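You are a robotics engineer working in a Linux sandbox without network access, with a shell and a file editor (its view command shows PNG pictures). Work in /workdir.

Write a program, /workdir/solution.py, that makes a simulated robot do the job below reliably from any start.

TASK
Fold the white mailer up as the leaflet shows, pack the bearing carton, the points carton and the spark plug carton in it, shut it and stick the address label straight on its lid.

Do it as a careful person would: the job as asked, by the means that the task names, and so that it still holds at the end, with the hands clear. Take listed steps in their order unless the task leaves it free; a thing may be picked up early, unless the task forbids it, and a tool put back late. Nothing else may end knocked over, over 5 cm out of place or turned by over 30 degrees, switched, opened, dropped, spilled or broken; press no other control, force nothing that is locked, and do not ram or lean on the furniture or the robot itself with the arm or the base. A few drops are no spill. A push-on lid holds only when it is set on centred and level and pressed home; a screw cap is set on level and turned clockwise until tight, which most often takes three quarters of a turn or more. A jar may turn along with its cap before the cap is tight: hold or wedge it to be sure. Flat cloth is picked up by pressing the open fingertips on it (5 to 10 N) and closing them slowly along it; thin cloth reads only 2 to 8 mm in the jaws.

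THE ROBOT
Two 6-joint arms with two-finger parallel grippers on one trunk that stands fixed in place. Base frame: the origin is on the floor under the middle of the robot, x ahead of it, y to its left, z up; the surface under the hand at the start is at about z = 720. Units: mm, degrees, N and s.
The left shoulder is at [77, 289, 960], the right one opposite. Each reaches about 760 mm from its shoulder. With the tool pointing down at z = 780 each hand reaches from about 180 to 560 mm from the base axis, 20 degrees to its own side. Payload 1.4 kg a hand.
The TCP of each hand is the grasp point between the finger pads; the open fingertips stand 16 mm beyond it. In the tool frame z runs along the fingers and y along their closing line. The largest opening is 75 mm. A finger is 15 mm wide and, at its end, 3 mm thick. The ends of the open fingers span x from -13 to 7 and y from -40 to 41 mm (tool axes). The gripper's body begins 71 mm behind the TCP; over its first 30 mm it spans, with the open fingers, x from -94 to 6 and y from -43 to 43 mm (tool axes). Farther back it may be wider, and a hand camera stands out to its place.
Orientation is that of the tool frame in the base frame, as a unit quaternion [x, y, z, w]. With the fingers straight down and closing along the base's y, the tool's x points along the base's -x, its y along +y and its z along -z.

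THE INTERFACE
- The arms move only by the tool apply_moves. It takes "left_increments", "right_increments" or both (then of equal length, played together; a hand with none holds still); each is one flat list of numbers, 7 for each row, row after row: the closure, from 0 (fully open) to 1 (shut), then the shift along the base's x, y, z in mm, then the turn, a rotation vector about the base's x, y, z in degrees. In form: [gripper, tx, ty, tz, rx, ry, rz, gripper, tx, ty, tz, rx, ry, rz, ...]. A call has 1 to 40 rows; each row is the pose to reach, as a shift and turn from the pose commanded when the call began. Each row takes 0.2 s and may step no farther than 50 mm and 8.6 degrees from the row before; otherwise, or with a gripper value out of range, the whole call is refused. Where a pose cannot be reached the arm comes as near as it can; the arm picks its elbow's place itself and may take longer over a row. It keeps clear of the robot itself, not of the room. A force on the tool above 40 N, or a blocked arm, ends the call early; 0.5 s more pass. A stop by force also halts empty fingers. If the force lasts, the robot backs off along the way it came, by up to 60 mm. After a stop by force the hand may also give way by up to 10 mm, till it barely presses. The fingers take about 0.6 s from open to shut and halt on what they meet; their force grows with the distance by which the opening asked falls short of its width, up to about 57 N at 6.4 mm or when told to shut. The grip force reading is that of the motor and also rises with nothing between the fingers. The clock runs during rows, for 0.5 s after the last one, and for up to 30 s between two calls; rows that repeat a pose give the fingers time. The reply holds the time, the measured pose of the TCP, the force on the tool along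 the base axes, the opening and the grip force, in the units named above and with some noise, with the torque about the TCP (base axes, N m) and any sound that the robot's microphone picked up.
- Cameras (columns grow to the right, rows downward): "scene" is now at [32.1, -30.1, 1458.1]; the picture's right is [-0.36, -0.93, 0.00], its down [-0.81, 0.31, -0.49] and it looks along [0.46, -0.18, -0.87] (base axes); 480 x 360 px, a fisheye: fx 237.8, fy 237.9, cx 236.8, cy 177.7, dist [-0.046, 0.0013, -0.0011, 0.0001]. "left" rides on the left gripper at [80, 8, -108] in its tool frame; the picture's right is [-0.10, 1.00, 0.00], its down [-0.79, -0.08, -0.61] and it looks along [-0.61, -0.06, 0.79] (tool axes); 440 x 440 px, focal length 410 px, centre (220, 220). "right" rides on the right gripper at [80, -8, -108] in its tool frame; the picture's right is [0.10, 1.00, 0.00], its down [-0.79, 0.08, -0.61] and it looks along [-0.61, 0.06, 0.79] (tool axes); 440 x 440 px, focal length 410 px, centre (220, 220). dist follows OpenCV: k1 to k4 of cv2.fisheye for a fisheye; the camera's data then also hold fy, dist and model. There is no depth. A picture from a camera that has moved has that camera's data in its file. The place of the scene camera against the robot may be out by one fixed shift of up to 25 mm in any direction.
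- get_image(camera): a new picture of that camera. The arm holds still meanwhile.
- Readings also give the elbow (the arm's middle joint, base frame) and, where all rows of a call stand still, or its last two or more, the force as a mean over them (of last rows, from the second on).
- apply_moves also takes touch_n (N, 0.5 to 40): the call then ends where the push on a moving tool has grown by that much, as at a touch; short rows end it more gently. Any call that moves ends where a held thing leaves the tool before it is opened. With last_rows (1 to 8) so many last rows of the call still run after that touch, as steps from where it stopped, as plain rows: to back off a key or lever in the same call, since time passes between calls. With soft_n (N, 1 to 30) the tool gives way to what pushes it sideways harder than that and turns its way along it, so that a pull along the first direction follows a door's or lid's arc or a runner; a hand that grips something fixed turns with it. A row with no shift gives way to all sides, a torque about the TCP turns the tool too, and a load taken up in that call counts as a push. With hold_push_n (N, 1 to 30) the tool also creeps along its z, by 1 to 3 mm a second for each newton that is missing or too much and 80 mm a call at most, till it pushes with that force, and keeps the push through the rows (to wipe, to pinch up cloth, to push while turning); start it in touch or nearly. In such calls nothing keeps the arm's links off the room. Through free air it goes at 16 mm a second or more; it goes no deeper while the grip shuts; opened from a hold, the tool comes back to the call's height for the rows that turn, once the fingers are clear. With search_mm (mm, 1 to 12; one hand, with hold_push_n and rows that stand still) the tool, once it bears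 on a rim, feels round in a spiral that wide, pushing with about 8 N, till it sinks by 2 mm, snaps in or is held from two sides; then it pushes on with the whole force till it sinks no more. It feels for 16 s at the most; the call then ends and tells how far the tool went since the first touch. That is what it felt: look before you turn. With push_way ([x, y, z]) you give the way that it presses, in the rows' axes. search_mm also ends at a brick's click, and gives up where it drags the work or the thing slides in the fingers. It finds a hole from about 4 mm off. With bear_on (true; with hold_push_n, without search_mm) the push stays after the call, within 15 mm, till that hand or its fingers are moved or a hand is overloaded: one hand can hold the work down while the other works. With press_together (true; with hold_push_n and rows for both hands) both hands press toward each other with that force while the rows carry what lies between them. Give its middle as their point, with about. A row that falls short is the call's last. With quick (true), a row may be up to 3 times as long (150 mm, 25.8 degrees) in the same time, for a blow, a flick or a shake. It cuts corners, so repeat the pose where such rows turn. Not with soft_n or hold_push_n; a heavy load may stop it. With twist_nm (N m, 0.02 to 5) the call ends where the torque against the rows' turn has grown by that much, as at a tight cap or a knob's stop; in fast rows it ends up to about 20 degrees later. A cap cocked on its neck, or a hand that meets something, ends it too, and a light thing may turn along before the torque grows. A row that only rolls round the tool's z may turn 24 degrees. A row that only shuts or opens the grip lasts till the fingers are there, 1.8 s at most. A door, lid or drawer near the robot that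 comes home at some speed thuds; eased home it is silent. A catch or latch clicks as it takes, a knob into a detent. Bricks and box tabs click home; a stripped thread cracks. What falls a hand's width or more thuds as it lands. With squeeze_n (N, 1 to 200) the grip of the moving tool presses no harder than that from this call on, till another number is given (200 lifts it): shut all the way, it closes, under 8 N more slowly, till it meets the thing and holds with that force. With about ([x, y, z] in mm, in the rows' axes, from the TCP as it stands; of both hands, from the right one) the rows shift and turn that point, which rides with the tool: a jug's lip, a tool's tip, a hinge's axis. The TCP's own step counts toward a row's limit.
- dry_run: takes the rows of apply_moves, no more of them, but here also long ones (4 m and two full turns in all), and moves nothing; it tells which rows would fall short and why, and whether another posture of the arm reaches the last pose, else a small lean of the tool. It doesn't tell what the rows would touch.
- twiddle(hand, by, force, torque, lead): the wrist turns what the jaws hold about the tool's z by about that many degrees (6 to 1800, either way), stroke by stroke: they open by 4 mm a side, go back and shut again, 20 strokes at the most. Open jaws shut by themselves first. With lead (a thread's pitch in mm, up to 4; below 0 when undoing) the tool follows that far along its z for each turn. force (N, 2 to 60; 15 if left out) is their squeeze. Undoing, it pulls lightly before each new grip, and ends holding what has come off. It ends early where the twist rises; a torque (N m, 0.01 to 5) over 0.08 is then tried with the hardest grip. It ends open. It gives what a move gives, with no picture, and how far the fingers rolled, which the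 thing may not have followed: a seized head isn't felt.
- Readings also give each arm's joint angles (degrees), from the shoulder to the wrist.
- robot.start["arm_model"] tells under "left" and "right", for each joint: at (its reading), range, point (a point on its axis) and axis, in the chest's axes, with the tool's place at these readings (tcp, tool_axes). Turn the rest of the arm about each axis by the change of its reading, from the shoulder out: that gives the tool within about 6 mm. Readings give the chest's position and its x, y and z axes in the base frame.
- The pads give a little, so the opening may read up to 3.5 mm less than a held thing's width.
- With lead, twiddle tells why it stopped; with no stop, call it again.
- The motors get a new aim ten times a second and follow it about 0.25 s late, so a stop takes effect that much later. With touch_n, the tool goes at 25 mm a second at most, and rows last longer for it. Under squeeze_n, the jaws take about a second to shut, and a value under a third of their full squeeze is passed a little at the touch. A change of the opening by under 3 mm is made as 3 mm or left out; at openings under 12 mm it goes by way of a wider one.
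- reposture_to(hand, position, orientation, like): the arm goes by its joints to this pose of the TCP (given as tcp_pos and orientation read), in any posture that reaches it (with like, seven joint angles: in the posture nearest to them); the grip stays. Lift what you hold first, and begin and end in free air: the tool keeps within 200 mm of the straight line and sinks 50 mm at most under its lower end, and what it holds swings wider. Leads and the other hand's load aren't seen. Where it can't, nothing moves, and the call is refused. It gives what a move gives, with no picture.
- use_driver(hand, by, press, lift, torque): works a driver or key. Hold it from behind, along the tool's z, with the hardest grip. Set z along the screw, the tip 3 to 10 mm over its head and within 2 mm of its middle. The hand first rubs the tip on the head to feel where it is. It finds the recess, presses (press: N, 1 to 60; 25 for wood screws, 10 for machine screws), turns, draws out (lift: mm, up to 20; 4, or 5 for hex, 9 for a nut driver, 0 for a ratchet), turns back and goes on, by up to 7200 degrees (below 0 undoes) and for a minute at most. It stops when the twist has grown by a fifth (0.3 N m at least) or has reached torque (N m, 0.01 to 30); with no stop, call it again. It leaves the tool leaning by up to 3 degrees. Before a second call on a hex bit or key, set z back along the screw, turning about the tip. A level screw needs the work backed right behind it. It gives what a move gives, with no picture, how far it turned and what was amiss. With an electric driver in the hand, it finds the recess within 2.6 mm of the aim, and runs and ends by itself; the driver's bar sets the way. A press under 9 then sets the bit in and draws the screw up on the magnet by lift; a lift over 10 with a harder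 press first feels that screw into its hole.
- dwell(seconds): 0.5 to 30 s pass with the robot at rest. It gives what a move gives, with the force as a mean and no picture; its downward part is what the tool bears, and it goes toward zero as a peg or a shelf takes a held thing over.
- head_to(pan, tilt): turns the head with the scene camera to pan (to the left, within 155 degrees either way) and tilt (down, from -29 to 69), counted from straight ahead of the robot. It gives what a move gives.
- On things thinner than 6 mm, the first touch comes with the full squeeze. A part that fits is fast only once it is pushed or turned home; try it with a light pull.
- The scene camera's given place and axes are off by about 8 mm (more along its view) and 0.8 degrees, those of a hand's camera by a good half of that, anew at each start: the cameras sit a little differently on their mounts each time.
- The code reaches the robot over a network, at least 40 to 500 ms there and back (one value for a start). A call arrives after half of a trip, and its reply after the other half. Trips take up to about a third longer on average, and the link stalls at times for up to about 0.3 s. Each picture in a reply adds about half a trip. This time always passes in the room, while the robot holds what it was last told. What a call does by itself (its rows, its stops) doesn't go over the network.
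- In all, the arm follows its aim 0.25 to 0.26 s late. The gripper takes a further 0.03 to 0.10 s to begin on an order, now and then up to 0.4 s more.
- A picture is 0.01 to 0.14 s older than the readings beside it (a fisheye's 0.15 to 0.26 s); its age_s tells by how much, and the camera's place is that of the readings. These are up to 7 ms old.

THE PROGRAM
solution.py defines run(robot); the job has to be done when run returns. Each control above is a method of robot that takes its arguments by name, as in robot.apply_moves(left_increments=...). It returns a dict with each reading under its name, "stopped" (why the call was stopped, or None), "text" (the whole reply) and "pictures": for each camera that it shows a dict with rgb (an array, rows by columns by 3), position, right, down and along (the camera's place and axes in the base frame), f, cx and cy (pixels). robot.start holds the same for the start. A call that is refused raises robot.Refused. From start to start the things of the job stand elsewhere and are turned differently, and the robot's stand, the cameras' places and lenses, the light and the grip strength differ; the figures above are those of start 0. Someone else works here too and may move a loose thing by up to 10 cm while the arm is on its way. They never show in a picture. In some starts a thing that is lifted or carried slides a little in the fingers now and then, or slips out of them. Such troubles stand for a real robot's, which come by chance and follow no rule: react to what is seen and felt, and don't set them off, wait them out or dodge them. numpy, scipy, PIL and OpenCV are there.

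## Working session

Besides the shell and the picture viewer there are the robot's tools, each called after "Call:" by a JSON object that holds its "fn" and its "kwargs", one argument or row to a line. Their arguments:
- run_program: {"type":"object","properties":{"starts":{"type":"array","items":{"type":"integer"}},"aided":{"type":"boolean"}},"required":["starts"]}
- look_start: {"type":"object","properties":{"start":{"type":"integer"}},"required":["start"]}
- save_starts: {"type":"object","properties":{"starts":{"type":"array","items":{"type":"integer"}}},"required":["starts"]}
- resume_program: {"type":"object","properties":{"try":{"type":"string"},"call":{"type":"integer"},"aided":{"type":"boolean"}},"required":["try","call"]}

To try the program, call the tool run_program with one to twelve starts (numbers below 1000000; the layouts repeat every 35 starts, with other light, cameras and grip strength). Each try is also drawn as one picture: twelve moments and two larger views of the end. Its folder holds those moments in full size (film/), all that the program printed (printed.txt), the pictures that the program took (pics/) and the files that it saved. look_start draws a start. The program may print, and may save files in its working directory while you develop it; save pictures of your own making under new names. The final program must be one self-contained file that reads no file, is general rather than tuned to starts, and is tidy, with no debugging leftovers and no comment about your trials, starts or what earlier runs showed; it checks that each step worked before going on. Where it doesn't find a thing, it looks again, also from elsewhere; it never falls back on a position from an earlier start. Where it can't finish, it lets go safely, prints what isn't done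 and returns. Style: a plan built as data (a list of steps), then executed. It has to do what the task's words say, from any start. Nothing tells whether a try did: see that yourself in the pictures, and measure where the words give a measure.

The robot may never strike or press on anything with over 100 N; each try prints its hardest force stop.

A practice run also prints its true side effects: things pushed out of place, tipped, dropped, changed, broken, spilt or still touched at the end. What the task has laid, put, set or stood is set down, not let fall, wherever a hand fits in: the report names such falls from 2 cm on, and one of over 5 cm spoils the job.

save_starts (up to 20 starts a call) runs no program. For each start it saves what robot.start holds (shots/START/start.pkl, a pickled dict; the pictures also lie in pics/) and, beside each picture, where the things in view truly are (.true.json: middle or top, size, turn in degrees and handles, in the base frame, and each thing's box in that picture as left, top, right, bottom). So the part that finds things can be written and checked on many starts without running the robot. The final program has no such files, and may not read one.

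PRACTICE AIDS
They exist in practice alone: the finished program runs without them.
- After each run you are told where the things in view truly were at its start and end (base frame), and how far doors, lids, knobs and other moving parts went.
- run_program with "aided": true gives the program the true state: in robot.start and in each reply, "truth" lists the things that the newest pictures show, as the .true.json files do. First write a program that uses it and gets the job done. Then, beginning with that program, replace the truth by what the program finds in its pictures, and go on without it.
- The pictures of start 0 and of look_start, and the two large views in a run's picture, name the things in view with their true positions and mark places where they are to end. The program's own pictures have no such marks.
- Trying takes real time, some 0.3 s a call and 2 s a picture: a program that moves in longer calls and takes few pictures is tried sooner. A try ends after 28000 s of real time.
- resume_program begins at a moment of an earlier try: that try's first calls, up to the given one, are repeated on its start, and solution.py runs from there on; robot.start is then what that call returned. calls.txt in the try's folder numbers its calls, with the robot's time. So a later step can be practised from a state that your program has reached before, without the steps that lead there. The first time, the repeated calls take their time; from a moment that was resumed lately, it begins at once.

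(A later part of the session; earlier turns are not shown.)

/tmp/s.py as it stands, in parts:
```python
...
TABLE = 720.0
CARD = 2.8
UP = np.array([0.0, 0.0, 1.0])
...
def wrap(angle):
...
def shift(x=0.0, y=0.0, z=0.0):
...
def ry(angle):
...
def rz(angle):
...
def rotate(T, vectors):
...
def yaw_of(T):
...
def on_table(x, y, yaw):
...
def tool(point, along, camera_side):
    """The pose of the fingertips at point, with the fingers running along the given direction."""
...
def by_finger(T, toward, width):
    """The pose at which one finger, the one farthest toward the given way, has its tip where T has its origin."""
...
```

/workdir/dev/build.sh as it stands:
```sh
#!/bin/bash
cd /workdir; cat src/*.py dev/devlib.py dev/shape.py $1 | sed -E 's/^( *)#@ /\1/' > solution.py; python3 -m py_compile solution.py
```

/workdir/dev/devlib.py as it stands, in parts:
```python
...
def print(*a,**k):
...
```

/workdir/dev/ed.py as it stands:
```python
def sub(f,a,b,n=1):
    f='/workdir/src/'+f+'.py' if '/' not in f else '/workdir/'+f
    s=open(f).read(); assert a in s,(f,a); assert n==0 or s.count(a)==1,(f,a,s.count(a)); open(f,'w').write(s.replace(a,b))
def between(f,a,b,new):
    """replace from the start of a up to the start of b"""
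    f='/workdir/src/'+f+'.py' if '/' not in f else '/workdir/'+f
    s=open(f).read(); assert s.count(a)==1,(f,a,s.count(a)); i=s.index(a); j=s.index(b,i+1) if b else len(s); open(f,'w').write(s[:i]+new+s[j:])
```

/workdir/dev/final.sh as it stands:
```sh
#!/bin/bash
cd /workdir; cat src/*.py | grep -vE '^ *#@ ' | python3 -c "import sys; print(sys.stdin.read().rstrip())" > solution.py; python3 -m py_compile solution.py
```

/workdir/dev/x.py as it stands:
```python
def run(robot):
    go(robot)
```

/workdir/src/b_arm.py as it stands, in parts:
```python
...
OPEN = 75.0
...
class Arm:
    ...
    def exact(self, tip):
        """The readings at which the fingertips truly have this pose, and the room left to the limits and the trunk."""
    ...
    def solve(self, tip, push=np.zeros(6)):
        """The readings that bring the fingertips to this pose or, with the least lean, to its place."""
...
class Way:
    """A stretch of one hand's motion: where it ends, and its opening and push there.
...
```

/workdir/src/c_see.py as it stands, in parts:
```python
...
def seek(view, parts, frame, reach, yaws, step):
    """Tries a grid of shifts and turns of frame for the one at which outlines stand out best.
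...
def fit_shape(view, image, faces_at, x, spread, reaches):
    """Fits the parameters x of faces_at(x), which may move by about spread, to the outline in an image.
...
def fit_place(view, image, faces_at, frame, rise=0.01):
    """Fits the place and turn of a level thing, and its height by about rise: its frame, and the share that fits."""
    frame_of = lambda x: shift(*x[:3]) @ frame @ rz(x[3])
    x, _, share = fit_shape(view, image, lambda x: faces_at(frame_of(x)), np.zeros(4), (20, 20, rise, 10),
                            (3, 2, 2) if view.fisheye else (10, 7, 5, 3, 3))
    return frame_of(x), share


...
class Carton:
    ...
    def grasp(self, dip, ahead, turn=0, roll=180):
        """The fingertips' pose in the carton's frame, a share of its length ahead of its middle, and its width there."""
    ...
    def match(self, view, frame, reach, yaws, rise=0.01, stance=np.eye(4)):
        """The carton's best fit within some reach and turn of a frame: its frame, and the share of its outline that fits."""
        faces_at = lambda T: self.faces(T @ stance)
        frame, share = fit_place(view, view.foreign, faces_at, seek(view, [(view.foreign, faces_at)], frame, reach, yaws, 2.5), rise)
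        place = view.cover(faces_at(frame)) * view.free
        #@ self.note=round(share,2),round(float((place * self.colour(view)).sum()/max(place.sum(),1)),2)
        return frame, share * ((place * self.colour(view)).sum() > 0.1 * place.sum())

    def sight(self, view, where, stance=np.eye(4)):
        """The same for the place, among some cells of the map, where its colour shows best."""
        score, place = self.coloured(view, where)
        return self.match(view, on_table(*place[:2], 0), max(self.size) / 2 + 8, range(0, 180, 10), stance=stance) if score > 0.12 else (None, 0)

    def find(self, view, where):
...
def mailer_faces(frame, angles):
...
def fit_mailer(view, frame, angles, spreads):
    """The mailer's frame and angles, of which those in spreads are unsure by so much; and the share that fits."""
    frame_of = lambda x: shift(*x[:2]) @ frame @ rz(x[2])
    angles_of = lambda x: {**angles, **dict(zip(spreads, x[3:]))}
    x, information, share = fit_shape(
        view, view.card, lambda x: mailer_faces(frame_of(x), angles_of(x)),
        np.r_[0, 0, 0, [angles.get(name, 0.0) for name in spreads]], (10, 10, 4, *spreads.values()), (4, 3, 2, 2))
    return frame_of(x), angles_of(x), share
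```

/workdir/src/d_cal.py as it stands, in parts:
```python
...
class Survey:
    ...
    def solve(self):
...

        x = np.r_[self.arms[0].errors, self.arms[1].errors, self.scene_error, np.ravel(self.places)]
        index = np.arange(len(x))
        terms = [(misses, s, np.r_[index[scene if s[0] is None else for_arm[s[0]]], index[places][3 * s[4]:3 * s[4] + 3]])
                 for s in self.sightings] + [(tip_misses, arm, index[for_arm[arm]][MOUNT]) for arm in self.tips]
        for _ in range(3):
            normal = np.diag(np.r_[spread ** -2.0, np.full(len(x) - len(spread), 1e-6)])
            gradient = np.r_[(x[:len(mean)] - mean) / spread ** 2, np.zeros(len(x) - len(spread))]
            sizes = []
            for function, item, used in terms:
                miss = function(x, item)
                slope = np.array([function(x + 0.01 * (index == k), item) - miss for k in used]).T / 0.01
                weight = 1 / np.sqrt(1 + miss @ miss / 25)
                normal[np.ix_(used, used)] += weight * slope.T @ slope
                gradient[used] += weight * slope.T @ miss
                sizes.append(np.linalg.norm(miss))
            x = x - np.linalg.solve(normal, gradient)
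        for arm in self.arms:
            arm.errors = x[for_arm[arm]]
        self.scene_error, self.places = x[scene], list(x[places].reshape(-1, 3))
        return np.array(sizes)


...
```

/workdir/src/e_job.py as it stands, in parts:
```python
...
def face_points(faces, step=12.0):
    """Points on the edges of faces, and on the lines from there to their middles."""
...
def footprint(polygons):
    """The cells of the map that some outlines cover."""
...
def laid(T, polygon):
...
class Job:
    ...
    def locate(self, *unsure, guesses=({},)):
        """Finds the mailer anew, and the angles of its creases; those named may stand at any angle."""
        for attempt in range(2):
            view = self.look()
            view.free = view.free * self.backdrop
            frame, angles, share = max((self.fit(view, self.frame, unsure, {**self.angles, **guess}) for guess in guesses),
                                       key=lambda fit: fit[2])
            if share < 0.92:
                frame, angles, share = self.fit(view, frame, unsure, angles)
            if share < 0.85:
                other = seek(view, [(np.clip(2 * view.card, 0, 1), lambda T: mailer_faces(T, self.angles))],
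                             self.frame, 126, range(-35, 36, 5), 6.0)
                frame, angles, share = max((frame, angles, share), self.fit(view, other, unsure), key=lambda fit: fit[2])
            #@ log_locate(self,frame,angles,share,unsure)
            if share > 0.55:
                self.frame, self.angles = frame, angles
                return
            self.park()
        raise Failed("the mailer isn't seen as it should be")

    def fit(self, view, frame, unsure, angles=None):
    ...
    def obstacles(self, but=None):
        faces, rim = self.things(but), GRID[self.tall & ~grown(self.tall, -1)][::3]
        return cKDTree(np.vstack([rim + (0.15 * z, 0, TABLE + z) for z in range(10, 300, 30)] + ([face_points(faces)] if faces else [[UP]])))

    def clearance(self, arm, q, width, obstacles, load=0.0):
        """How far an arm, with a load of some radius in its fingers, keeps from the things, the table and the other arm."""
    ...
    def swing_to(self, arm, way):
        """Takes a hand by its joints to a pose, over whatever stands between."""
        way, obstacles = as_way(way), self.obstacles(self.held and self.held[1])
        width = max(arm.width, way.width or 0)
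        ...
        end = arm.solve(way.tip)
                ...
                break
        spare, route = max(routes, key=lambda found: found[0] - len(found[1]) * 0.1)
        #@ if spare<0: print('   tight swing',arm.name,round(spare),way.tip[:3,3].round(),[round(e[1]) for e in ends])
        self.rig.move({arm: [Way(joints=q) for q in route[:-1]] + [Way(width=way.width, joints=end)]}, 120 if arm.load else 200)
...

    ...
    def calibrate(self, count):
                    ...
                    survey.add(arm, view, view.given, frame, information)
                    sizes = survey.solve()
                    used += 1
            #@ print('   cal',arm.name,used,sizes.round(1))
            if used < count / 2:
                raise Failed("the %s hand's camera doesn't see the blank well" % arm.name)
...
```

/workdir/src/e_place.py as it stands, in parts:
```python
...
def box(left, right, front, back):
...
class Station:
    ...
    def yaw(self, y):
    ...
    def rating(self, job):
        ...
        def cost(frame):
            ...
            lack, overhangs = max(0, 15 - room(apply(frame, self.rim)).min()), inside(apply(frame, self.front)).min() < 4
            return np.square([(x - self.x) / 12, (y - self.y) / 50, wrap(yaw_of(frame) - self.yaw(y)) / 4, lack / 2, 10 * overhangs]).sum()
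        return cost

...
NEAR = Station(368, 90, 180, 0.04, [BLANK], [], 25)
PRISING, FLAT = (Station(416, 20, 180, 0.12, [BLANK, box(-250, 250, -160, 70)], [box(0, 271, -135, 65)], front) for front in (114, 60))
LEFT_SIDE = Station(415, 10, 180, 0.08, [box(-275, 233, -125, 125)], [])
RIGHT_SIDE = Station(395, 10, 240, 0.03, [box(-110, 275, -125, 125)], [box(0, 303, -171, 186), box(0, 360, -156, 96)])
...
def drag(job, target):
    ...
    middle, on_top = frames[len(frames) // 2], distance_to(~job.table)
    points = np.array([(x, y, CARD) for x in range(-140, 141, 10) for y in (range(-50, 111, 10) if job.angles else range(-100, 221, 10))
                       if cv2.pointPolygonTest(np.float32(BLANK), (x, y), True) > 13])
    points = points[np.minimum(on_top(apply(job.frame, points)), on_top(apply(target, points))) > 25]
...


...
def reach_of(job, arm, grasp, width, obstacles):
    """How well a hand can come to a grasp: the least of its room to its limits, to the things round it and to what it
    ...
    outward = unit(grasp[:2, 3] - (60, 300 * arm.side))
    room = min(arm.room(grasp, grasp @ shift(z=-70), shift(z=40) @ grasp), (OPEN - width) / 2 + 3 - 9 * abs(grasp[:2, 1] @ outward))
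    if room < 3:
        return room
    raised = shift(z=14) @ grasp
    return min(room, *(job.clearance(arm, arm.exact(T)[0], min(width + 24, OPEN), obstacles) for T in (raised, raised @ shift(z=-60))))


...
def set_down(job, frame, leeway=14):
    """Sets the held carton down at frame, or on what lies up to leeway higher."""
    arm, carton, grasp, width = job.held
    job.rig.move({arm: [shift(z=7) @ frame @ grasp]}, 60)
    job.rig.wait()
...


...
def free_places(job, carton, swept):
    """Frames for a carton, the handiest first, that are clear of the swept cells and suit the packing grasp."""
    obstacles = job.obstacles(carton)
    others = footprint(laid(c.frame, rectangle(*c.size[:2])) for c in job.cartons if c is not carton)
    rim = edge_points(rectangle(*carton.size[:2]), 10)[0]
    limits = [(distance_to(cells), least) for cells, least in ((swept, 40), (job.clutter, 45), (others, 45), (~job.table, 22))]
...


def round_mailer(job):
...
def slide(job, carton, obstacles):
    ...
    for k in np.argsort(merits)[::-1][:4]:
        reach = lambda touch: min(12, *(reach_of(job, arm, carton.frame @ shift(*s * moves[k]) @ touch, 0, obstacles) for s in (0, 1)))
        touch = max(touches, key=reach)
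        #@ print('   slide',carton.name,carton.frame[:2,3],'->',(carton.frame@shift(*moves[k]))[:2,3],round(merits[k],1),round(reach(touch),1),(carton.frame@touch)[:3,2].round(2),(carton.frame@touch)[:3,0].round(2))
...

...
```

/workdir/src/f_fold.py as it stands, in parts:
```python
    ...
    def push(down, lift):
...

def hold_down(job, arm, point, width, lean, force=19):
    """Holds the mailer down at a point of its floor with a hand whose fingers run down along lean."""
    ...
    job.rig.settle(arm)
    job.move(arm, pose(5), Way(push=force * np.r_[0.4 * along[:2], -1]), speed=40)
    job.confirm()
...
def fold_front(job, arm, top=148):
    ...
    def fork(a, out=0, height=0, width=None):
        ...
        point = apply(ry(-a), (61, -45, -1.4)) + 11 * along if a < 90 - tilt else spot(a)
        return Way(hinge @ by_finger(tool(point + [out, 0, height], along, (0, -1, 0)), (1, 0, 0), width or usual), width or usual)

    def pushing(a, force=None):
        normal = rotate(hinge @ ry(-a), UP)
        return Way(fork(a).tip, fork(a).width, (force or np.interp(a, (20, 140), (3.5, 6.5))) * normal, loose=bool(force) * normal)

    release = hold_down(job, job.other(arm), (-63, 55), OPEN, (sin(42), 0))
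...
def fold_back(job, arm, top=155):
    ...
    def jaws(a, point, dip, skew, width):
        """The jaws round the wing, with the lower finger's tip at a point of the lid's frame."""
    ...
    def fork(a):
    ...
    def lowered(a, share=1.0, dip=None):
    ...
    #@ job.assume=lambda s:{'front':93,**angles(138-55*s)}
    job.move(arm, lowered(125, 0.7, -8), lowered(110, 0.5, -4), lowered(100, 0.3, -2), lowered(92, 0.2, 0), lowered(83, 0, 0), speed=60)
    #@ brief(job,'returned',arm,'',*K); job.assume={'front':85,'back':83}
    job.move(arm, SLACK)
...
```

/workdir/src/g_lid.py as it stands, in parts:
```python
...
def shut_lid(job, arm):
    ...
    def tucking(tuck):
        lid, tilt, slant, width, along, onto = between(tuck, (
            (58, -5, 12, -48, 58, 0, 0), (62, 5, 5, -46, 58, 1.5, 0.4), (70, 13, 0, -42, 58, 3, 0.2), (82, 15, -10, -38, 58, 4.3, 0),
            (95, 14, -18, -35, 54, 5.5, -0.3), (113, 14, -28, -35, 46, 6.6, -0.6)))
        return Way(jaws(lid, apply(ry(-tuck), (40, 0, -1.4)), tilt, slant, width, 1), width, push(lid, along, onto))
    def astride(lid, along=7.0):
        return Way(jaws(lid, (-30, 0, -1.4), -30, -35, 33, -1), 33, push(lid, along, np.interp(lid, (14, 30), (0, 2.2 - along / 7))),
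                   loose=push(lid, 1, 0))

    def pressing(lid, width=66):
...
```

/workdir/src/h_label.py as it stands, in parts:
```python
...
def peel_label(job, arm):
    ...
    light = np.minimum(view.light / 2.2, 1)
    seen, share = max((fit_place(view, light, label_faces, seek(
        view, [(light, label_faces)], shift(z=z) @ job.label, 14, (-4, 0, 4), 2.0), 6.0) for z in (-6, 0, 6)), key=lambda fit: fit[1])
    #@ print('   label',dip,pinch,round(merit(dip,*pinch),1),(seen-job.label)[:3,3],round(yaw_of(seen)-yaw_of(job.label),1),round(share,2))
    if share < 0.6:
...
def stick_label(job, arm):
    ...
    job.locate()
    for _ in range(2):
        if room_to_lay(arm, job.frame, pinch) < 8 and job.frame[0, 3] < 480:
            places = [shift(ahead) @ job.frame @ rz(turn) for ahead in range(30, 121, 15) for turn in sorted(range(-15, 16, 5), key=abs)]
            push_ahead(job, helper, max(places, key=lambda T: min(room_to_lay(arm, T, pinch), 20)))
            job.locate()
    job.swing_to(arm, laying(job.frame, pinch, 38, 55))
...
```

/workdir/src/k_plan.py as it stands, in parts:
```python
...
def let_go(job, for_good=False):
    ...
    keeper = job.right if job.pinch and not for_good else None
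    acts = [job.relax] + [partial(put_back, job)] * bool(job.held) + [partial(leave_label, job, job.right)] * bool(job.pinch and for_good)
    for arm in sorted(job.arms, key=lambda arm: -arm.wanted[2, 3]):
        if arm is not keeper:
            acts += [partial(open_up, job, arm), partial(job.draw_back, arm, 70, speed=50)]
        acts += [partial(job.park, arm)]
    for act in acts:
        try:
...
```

```bash
cd /workdir/dev; grep -n "def face_points" -A6 ../src/e_job.py; python3 - <<'E'
from ed import *
sub('d_cal',"            sizes = []\n","")
sub('d_cal',"                sizes.append(np.linalg.norm(miss))\n","")
sub('d_cal',"        return np.array(sizes)\n","")
sub('e_job',"sizes = survey.solve()","survey.solve()")
sub('e_job',"            #@ print('   cal',arm.name,used,sizes.round(1))\n","            #@ print('   cal',arm.name,used)\n")
sub('c_see',"x, information, share = fit_shape(\n","x, _, share = fit_shape(\n")
sub('e_place','''    arm, carton, grasp, width = job.held
    job.swing_to(arm, shift(z=22)''','''    arm, _, grasp, width = job.held
    job.swing_to(arm, shift(z=22)''')
sub('f_fold',"def hold_down(job, arm, point, width, lean, force=19):","def hold_down(job, arm, point, width, lean):")
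sub('f_fold',"Way(push=force * np.r_[0.4 * along[:2], -1])","Way(push=19 * np.r_[0.4 * along[:2], -1])")
sub('e_job',"for attempt in range(2):","for _ in range(2):")
sub('e_job',"        spare, route = max(routes, key=lambda found: found[0] - len(found[1]) * 0.1)\n","        route = max(routes, key=lambda found: found[0] - len(found[1]) * 0.1)[1]\n        #@ spare=max(found[0] for found in routes)\n")
sub('c_see','''        frame, share = fit_place(view, view.foreign, faces_at, seek(view, [(view.foreign, faces_at)], frame, reach, yaws, 2.5), rise)
''','''        frame = seek(view, [(view.foreign, faces_at)], frame, reach, yaws, 2.5)
        frame, share = fit_place(view, view.foreign, faces_at, frame, rise)
''')
sub('c_see','''        return self.match(view, on_table(*place[:2], 0), max(self.size) / 2 + 8, range(0, 180, 10), stance=stance) if score > 0.12 else (None, 0)
''','''        if score <= 0.12:
            return None, 0
        return self.match(view, on_table(*place[:2], 0), max(self.size) / 2 + 8, range(0, 180, 10), stance=stance)
''')
sub('e_job','''        return cKDTree(np.vstack([rim + (0.15 * z, 0, TABLE + z) for z in range(10, 300, 30)] + ([face_points(faces)] if faces else [[UP]])))
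''','''        walls = [rim + (0.15 * z, 0, TABLE + z) for z in range(10, 300, 30)]
        return cKDTree(np.vstack(walls + [face_points(faces) if faces else [UP]]))
''')
sub('e_place','''            return np.square([(x - self.x) / 12, (y - self.y) / 50, wrap(yaw_of(frame) - self.yaw(y)) / 4, lack / 2, 10 * overhangs]).sum()
''','''            skew = wrap(yaw_of(frame) - self.yaw(y))
            return np.square([(x - self.x) / 12, (y - self.y) / 50, skew / 4, lack / 2, 10 * overhangs]).sum()
''')
sub('e_place',"[box(0, 271, -135, 65)], front) for front in (114, 60))","[box(0, 271, -135, 65)], front)\n                 for front in (114, 60))")
sub('e_place','''    points = np.array([(x, y, CARD) for x in range(-140, 141, 10) for y in (range(-50, 111, 10) if job.angles else range(-100, 221, 10))
''','''    rows = range(-50, 111, 10) if job.angles else range(-100, 221, 10)
    points = np.array([(x, y, CARD) for x in range(-140, 141, 10) for y in rows
''')
sub('e_place','''    room = min(arm.room(grasp, grasp @ shift(z=-70), shift(z=40) @ grasp), (OPEN - width) / 2 + 3 - 9 * abs(grasp[:2, 1] @ outward))
''','''    leeway = (OPEN - width) / 2 + 3 - 9 * abs(grasp[:2, 1] @ outward)
    room = min(arm.room(grasp, grasp @ shift(z=-70), shift(z=40) @ grasp), leeway)
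''')
sub('e_place','''    raised = shift(z=14) @ grasp
    return min(room, *(job.clearance(arm, arm.exact(T)[0], min(width + 24, OPEN), obstacles) for T in (raised, raised @ shift(z=-60))))
''','''    raised, opening = shift(z=14) @ grasp, min(width + 24, OPEN)
    return min(room, *(job.clearance(arm, arm.exact(T)[0], opening, obstacles) for T in (raised, raised @ shift(z=-60))))
''')
sub('e_place','''    obstacles = job.obstacles(carton)
    for place in free_places(job, carton, round_mailer(job) | footprint(laid(*face) for face in mailer_faces(job.frame, job.angles))):
''','''    obstacles, covered = job.obstacles(carton), footprint(laid(*face) for face in mailer_faces(job.frame, job.angles))
    for place in free_places(job, carton, round_mailer(job) | covered):
''')
sub('e_place','''        reach = lambda touch: min(12, *(reach_of(job, arm, carton.frame @ shift(*s * moves[k]) @ touch, 0, obstacles) for s in (0, 1)))
''','''        ends = carton.frame, carton.frame @ shift(*moves[k])
        reach = lambda touch: min(12, *(reach_of(job, arm, T @ touch, 0, obstacles) for T in ends))
''')
sub('f_fold','''        return Way(hinge @ by_finger(tool(point + [out, 0, height], along, (0, -1, 0)), (1, 0, 0), width or usual), width or usual)
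''','''        width = width or usual
        return Way(hinge @ by_finger(tool(point + [out, 0, height], along, (0, -1, 0)), (1, 0, 0), width), width)
''')
sub('f_fold','''        normal = rotate(hinge @ ry(-a), UP)
        return Way(fork(a).tip, fork(a).width, (force or np.interp(a, (20, 140), (3.5, 6.5))) * normal, loose=bool(force) * normal)
''','''        way, normal = fork(a), rotate(hinge @ ry(-a), UP)
        return Way(way.tip, way.width, (force or np.interp(a, (20, 140), (3.5, 6.5))) * normal, loose=bool(force) * normal)
''')
sub('f_fold',"lowered(100, 0.3, -2), lowered(92, 0.2, 0), lowered(83, 0, 0), speed=60)","lowered(100, 0.3, -2), lowered(92, 0.2, 0),\n             lowered(83, 0, 0), speed=60)")
sub('g_lid','''(70, 13, 0, -42, 58, 3, 0.2), (82, 15, -10, -38, 58, 4.3, 0),
            (95,''','''(70, 13, 0, -42, 58, 3, 0.2),
            (82, 15, -10, -38, 58, 4.3, 0), (95,''')
sub('g_lid','''        return Way(jaws(lid, (-30, 0, -1.4), -30, -35, 33, -1), 33, push(lid, along, np.interp(lid, (14, 30), (0, 2.2 - along / 7))),
                   loose=push(lid, 1, 0))
''','''        onto = np.interp(lid, (14, 30), (0, 2.2 - along / 7))
        return Way(jaws(lid, (-30, 0, -1.4), -30, -35, 33, -1), 33, push(lid, along, onto), loose=push(lid, 1, 0))
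''')
sub('h_label','''    seen, share = max((fit_place(view, light, label_faces, seek(
        view, [(light, label_faces)], shift(z=z) @ job.label, 14, (-4, 0, 4), 2.0), 6.0) for z in (-6, 0, 6)), key=lambda fit: fit[1])
''','''    guesses = [seek(view, [(light, label_faces)], shift(z=z) @ job.label, 14, (-4, 0, 4), 2.0) for z in (-6, 0, 6)]
    seen, share = max((fit_place(view, light, label_faces, guess, 6.0) for guess in guesses), key=lambda fit: fit[1])
''')
sub('h_label','''            places = [shift(ahead) @ job.frame @ rz(turn) for ahead in range(30, 121, 15) for turn in sorted(range(-15, 16, 5), key=abs)]
''','''            places = [shift(ahead) @ job.frame @ rz(turn) for ahead in range(30, 121, 15)
                      for turn in sorted(range(-15, 16, 5), key=abs)]
''')
sub('k_plan','''    acts = [job.relax] + [partial(put_back, job)] * bool(job.held) + [partial(leave_label, job, job.right)] * bool(job.pinch and for_good)
''','''    acts = [job.relax]
    if job.held:
        acts += [partial(put_back, job)]
    if job.pinch and for_good:
        acts += [partial(leave_label, job, job.right)]
''')
E
cd ..; dev/build.sh dev/x.py; timeout 250 python3 -u dev/mock.py 17,6 | grep -v "gripped\|set down" | tail -30 | cut -c1-150
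```

```text
9:def face_points(faces, step=12.0):
10-    """Points on the edges of faces, and on the lines from there to their middles."""
11-    rims = [apply(T, np.vstack([edge_points(polygon, min(step, np.ptp(polygon, axis=0).max() - 1))[0],
12-                                np.c_[polygon, np.zeros(len(polygon))]])) for T, polygon in faces]
13-    return np.vstack([np.linspace(rim, rim.mean(0), 3, endpoint=False).reshape(-1, 3) for rim in rims])
14-
15-
   prise press 22.6 -18 18.0
    drag [380.  60.] -90
    drag [416.   0.] -92
   prise press 22.0 -20 16.9
   prise press 22.0 -20 16.9
   prise press 29.0 0 29.3
    fold_fron1832:  BLOCK 3 l 5.1
    fold_fron1841:  BLOCK -2 l 11.0
    fold_fron1841:  BLOCK -14 l 12.2
    fold_fron1841:  BLOCK -21 l 13.4
    fold_fron1841:  BLOCK -22 l 13.5
    fold_fron1841:  BLOCK -17 l 13.9
    fold_fron1841:  BLOCK -7 l 13.9
    fold_fron1841:  BLOCK 4 l 13.9
    fold_back1905:  BLOCK -1 l 8.7
    fold_back1909:  BLOCK 4 l 11.3
    shove right [409.  40.] -88
    set_wall1991:  BLOCK 1 l 4.0
    shove left [389. 130.] -86
    shove left [440.  30.] -90
    fold_wing2230/hold_side2156:  BLOCK 5 r 12.0
    fold_wing2237/release2160:  BLOCK 7 r 10.0
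    fold_wing2230/hold_side2156:  BLOCK 5 l 12.0
    fold_wing2237/release2160:  BLOCK 7 l 10.0
    fold_tuck2245/hold_side2156:  BLOCK 5 l 12.0
    turn_flap2191:  BLOCK 2 r 2.6
    fold_tuck2249/release2160:  BLOCK 7 l 10.0
   label 30 [5, 1] 7.0 [ 0.  0. -6.] 0.0 1
  FAILED 23 press the label down it isn't seen to be done []
   18 s
```

```bash
cd /workdir && dev/final.sh; python3 dev/unused.py; wc solution.py; ls runs | tail -5
```

```text
default face_points step
default leaning span
default leaning height
default leaning out
2537 lines; longest 130 ; over 130: 0
['def footprint(polygons):', '        self.clutter = self.tall | footprint(laid(*face) for face in feeder_faces(self.label) + label_faces(self.label))', '        if clear_cartons(job, footprint(swept)):', '    others = footprint(laid(c.frame, rectangle(*c.size[:2])) for c in job.cartons if c is not carton)', '    return footprint(laid(job.frame, polygon) for polygon in SHUTTING.card)', '    obstacles, covered = job.obstacles(carton), footprint(laid(*face) for face in mailer_faces(job.frame, job.angles))', '    return distance_to(job.clutter | ~job.table | footprint(laid(*face) for face in job.things(carton)))', '    packed = carton.coloured(job.look(), footprint([laid(job.frame, box(-85, 85, -55, 55))]))[0] > 0.12', '            print("Trouble as I tried to %s: %s." % (step.title, trouble))', '            print("Not done: " + "; ".join(step.title for step in plan[number:]) + ".")', '    print("The mailer is folded, packed, shut and labelled.")']
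  2537  15870 122953 solution.py
111_start147
111_start148
111_start149
111_start151
111_start155
```

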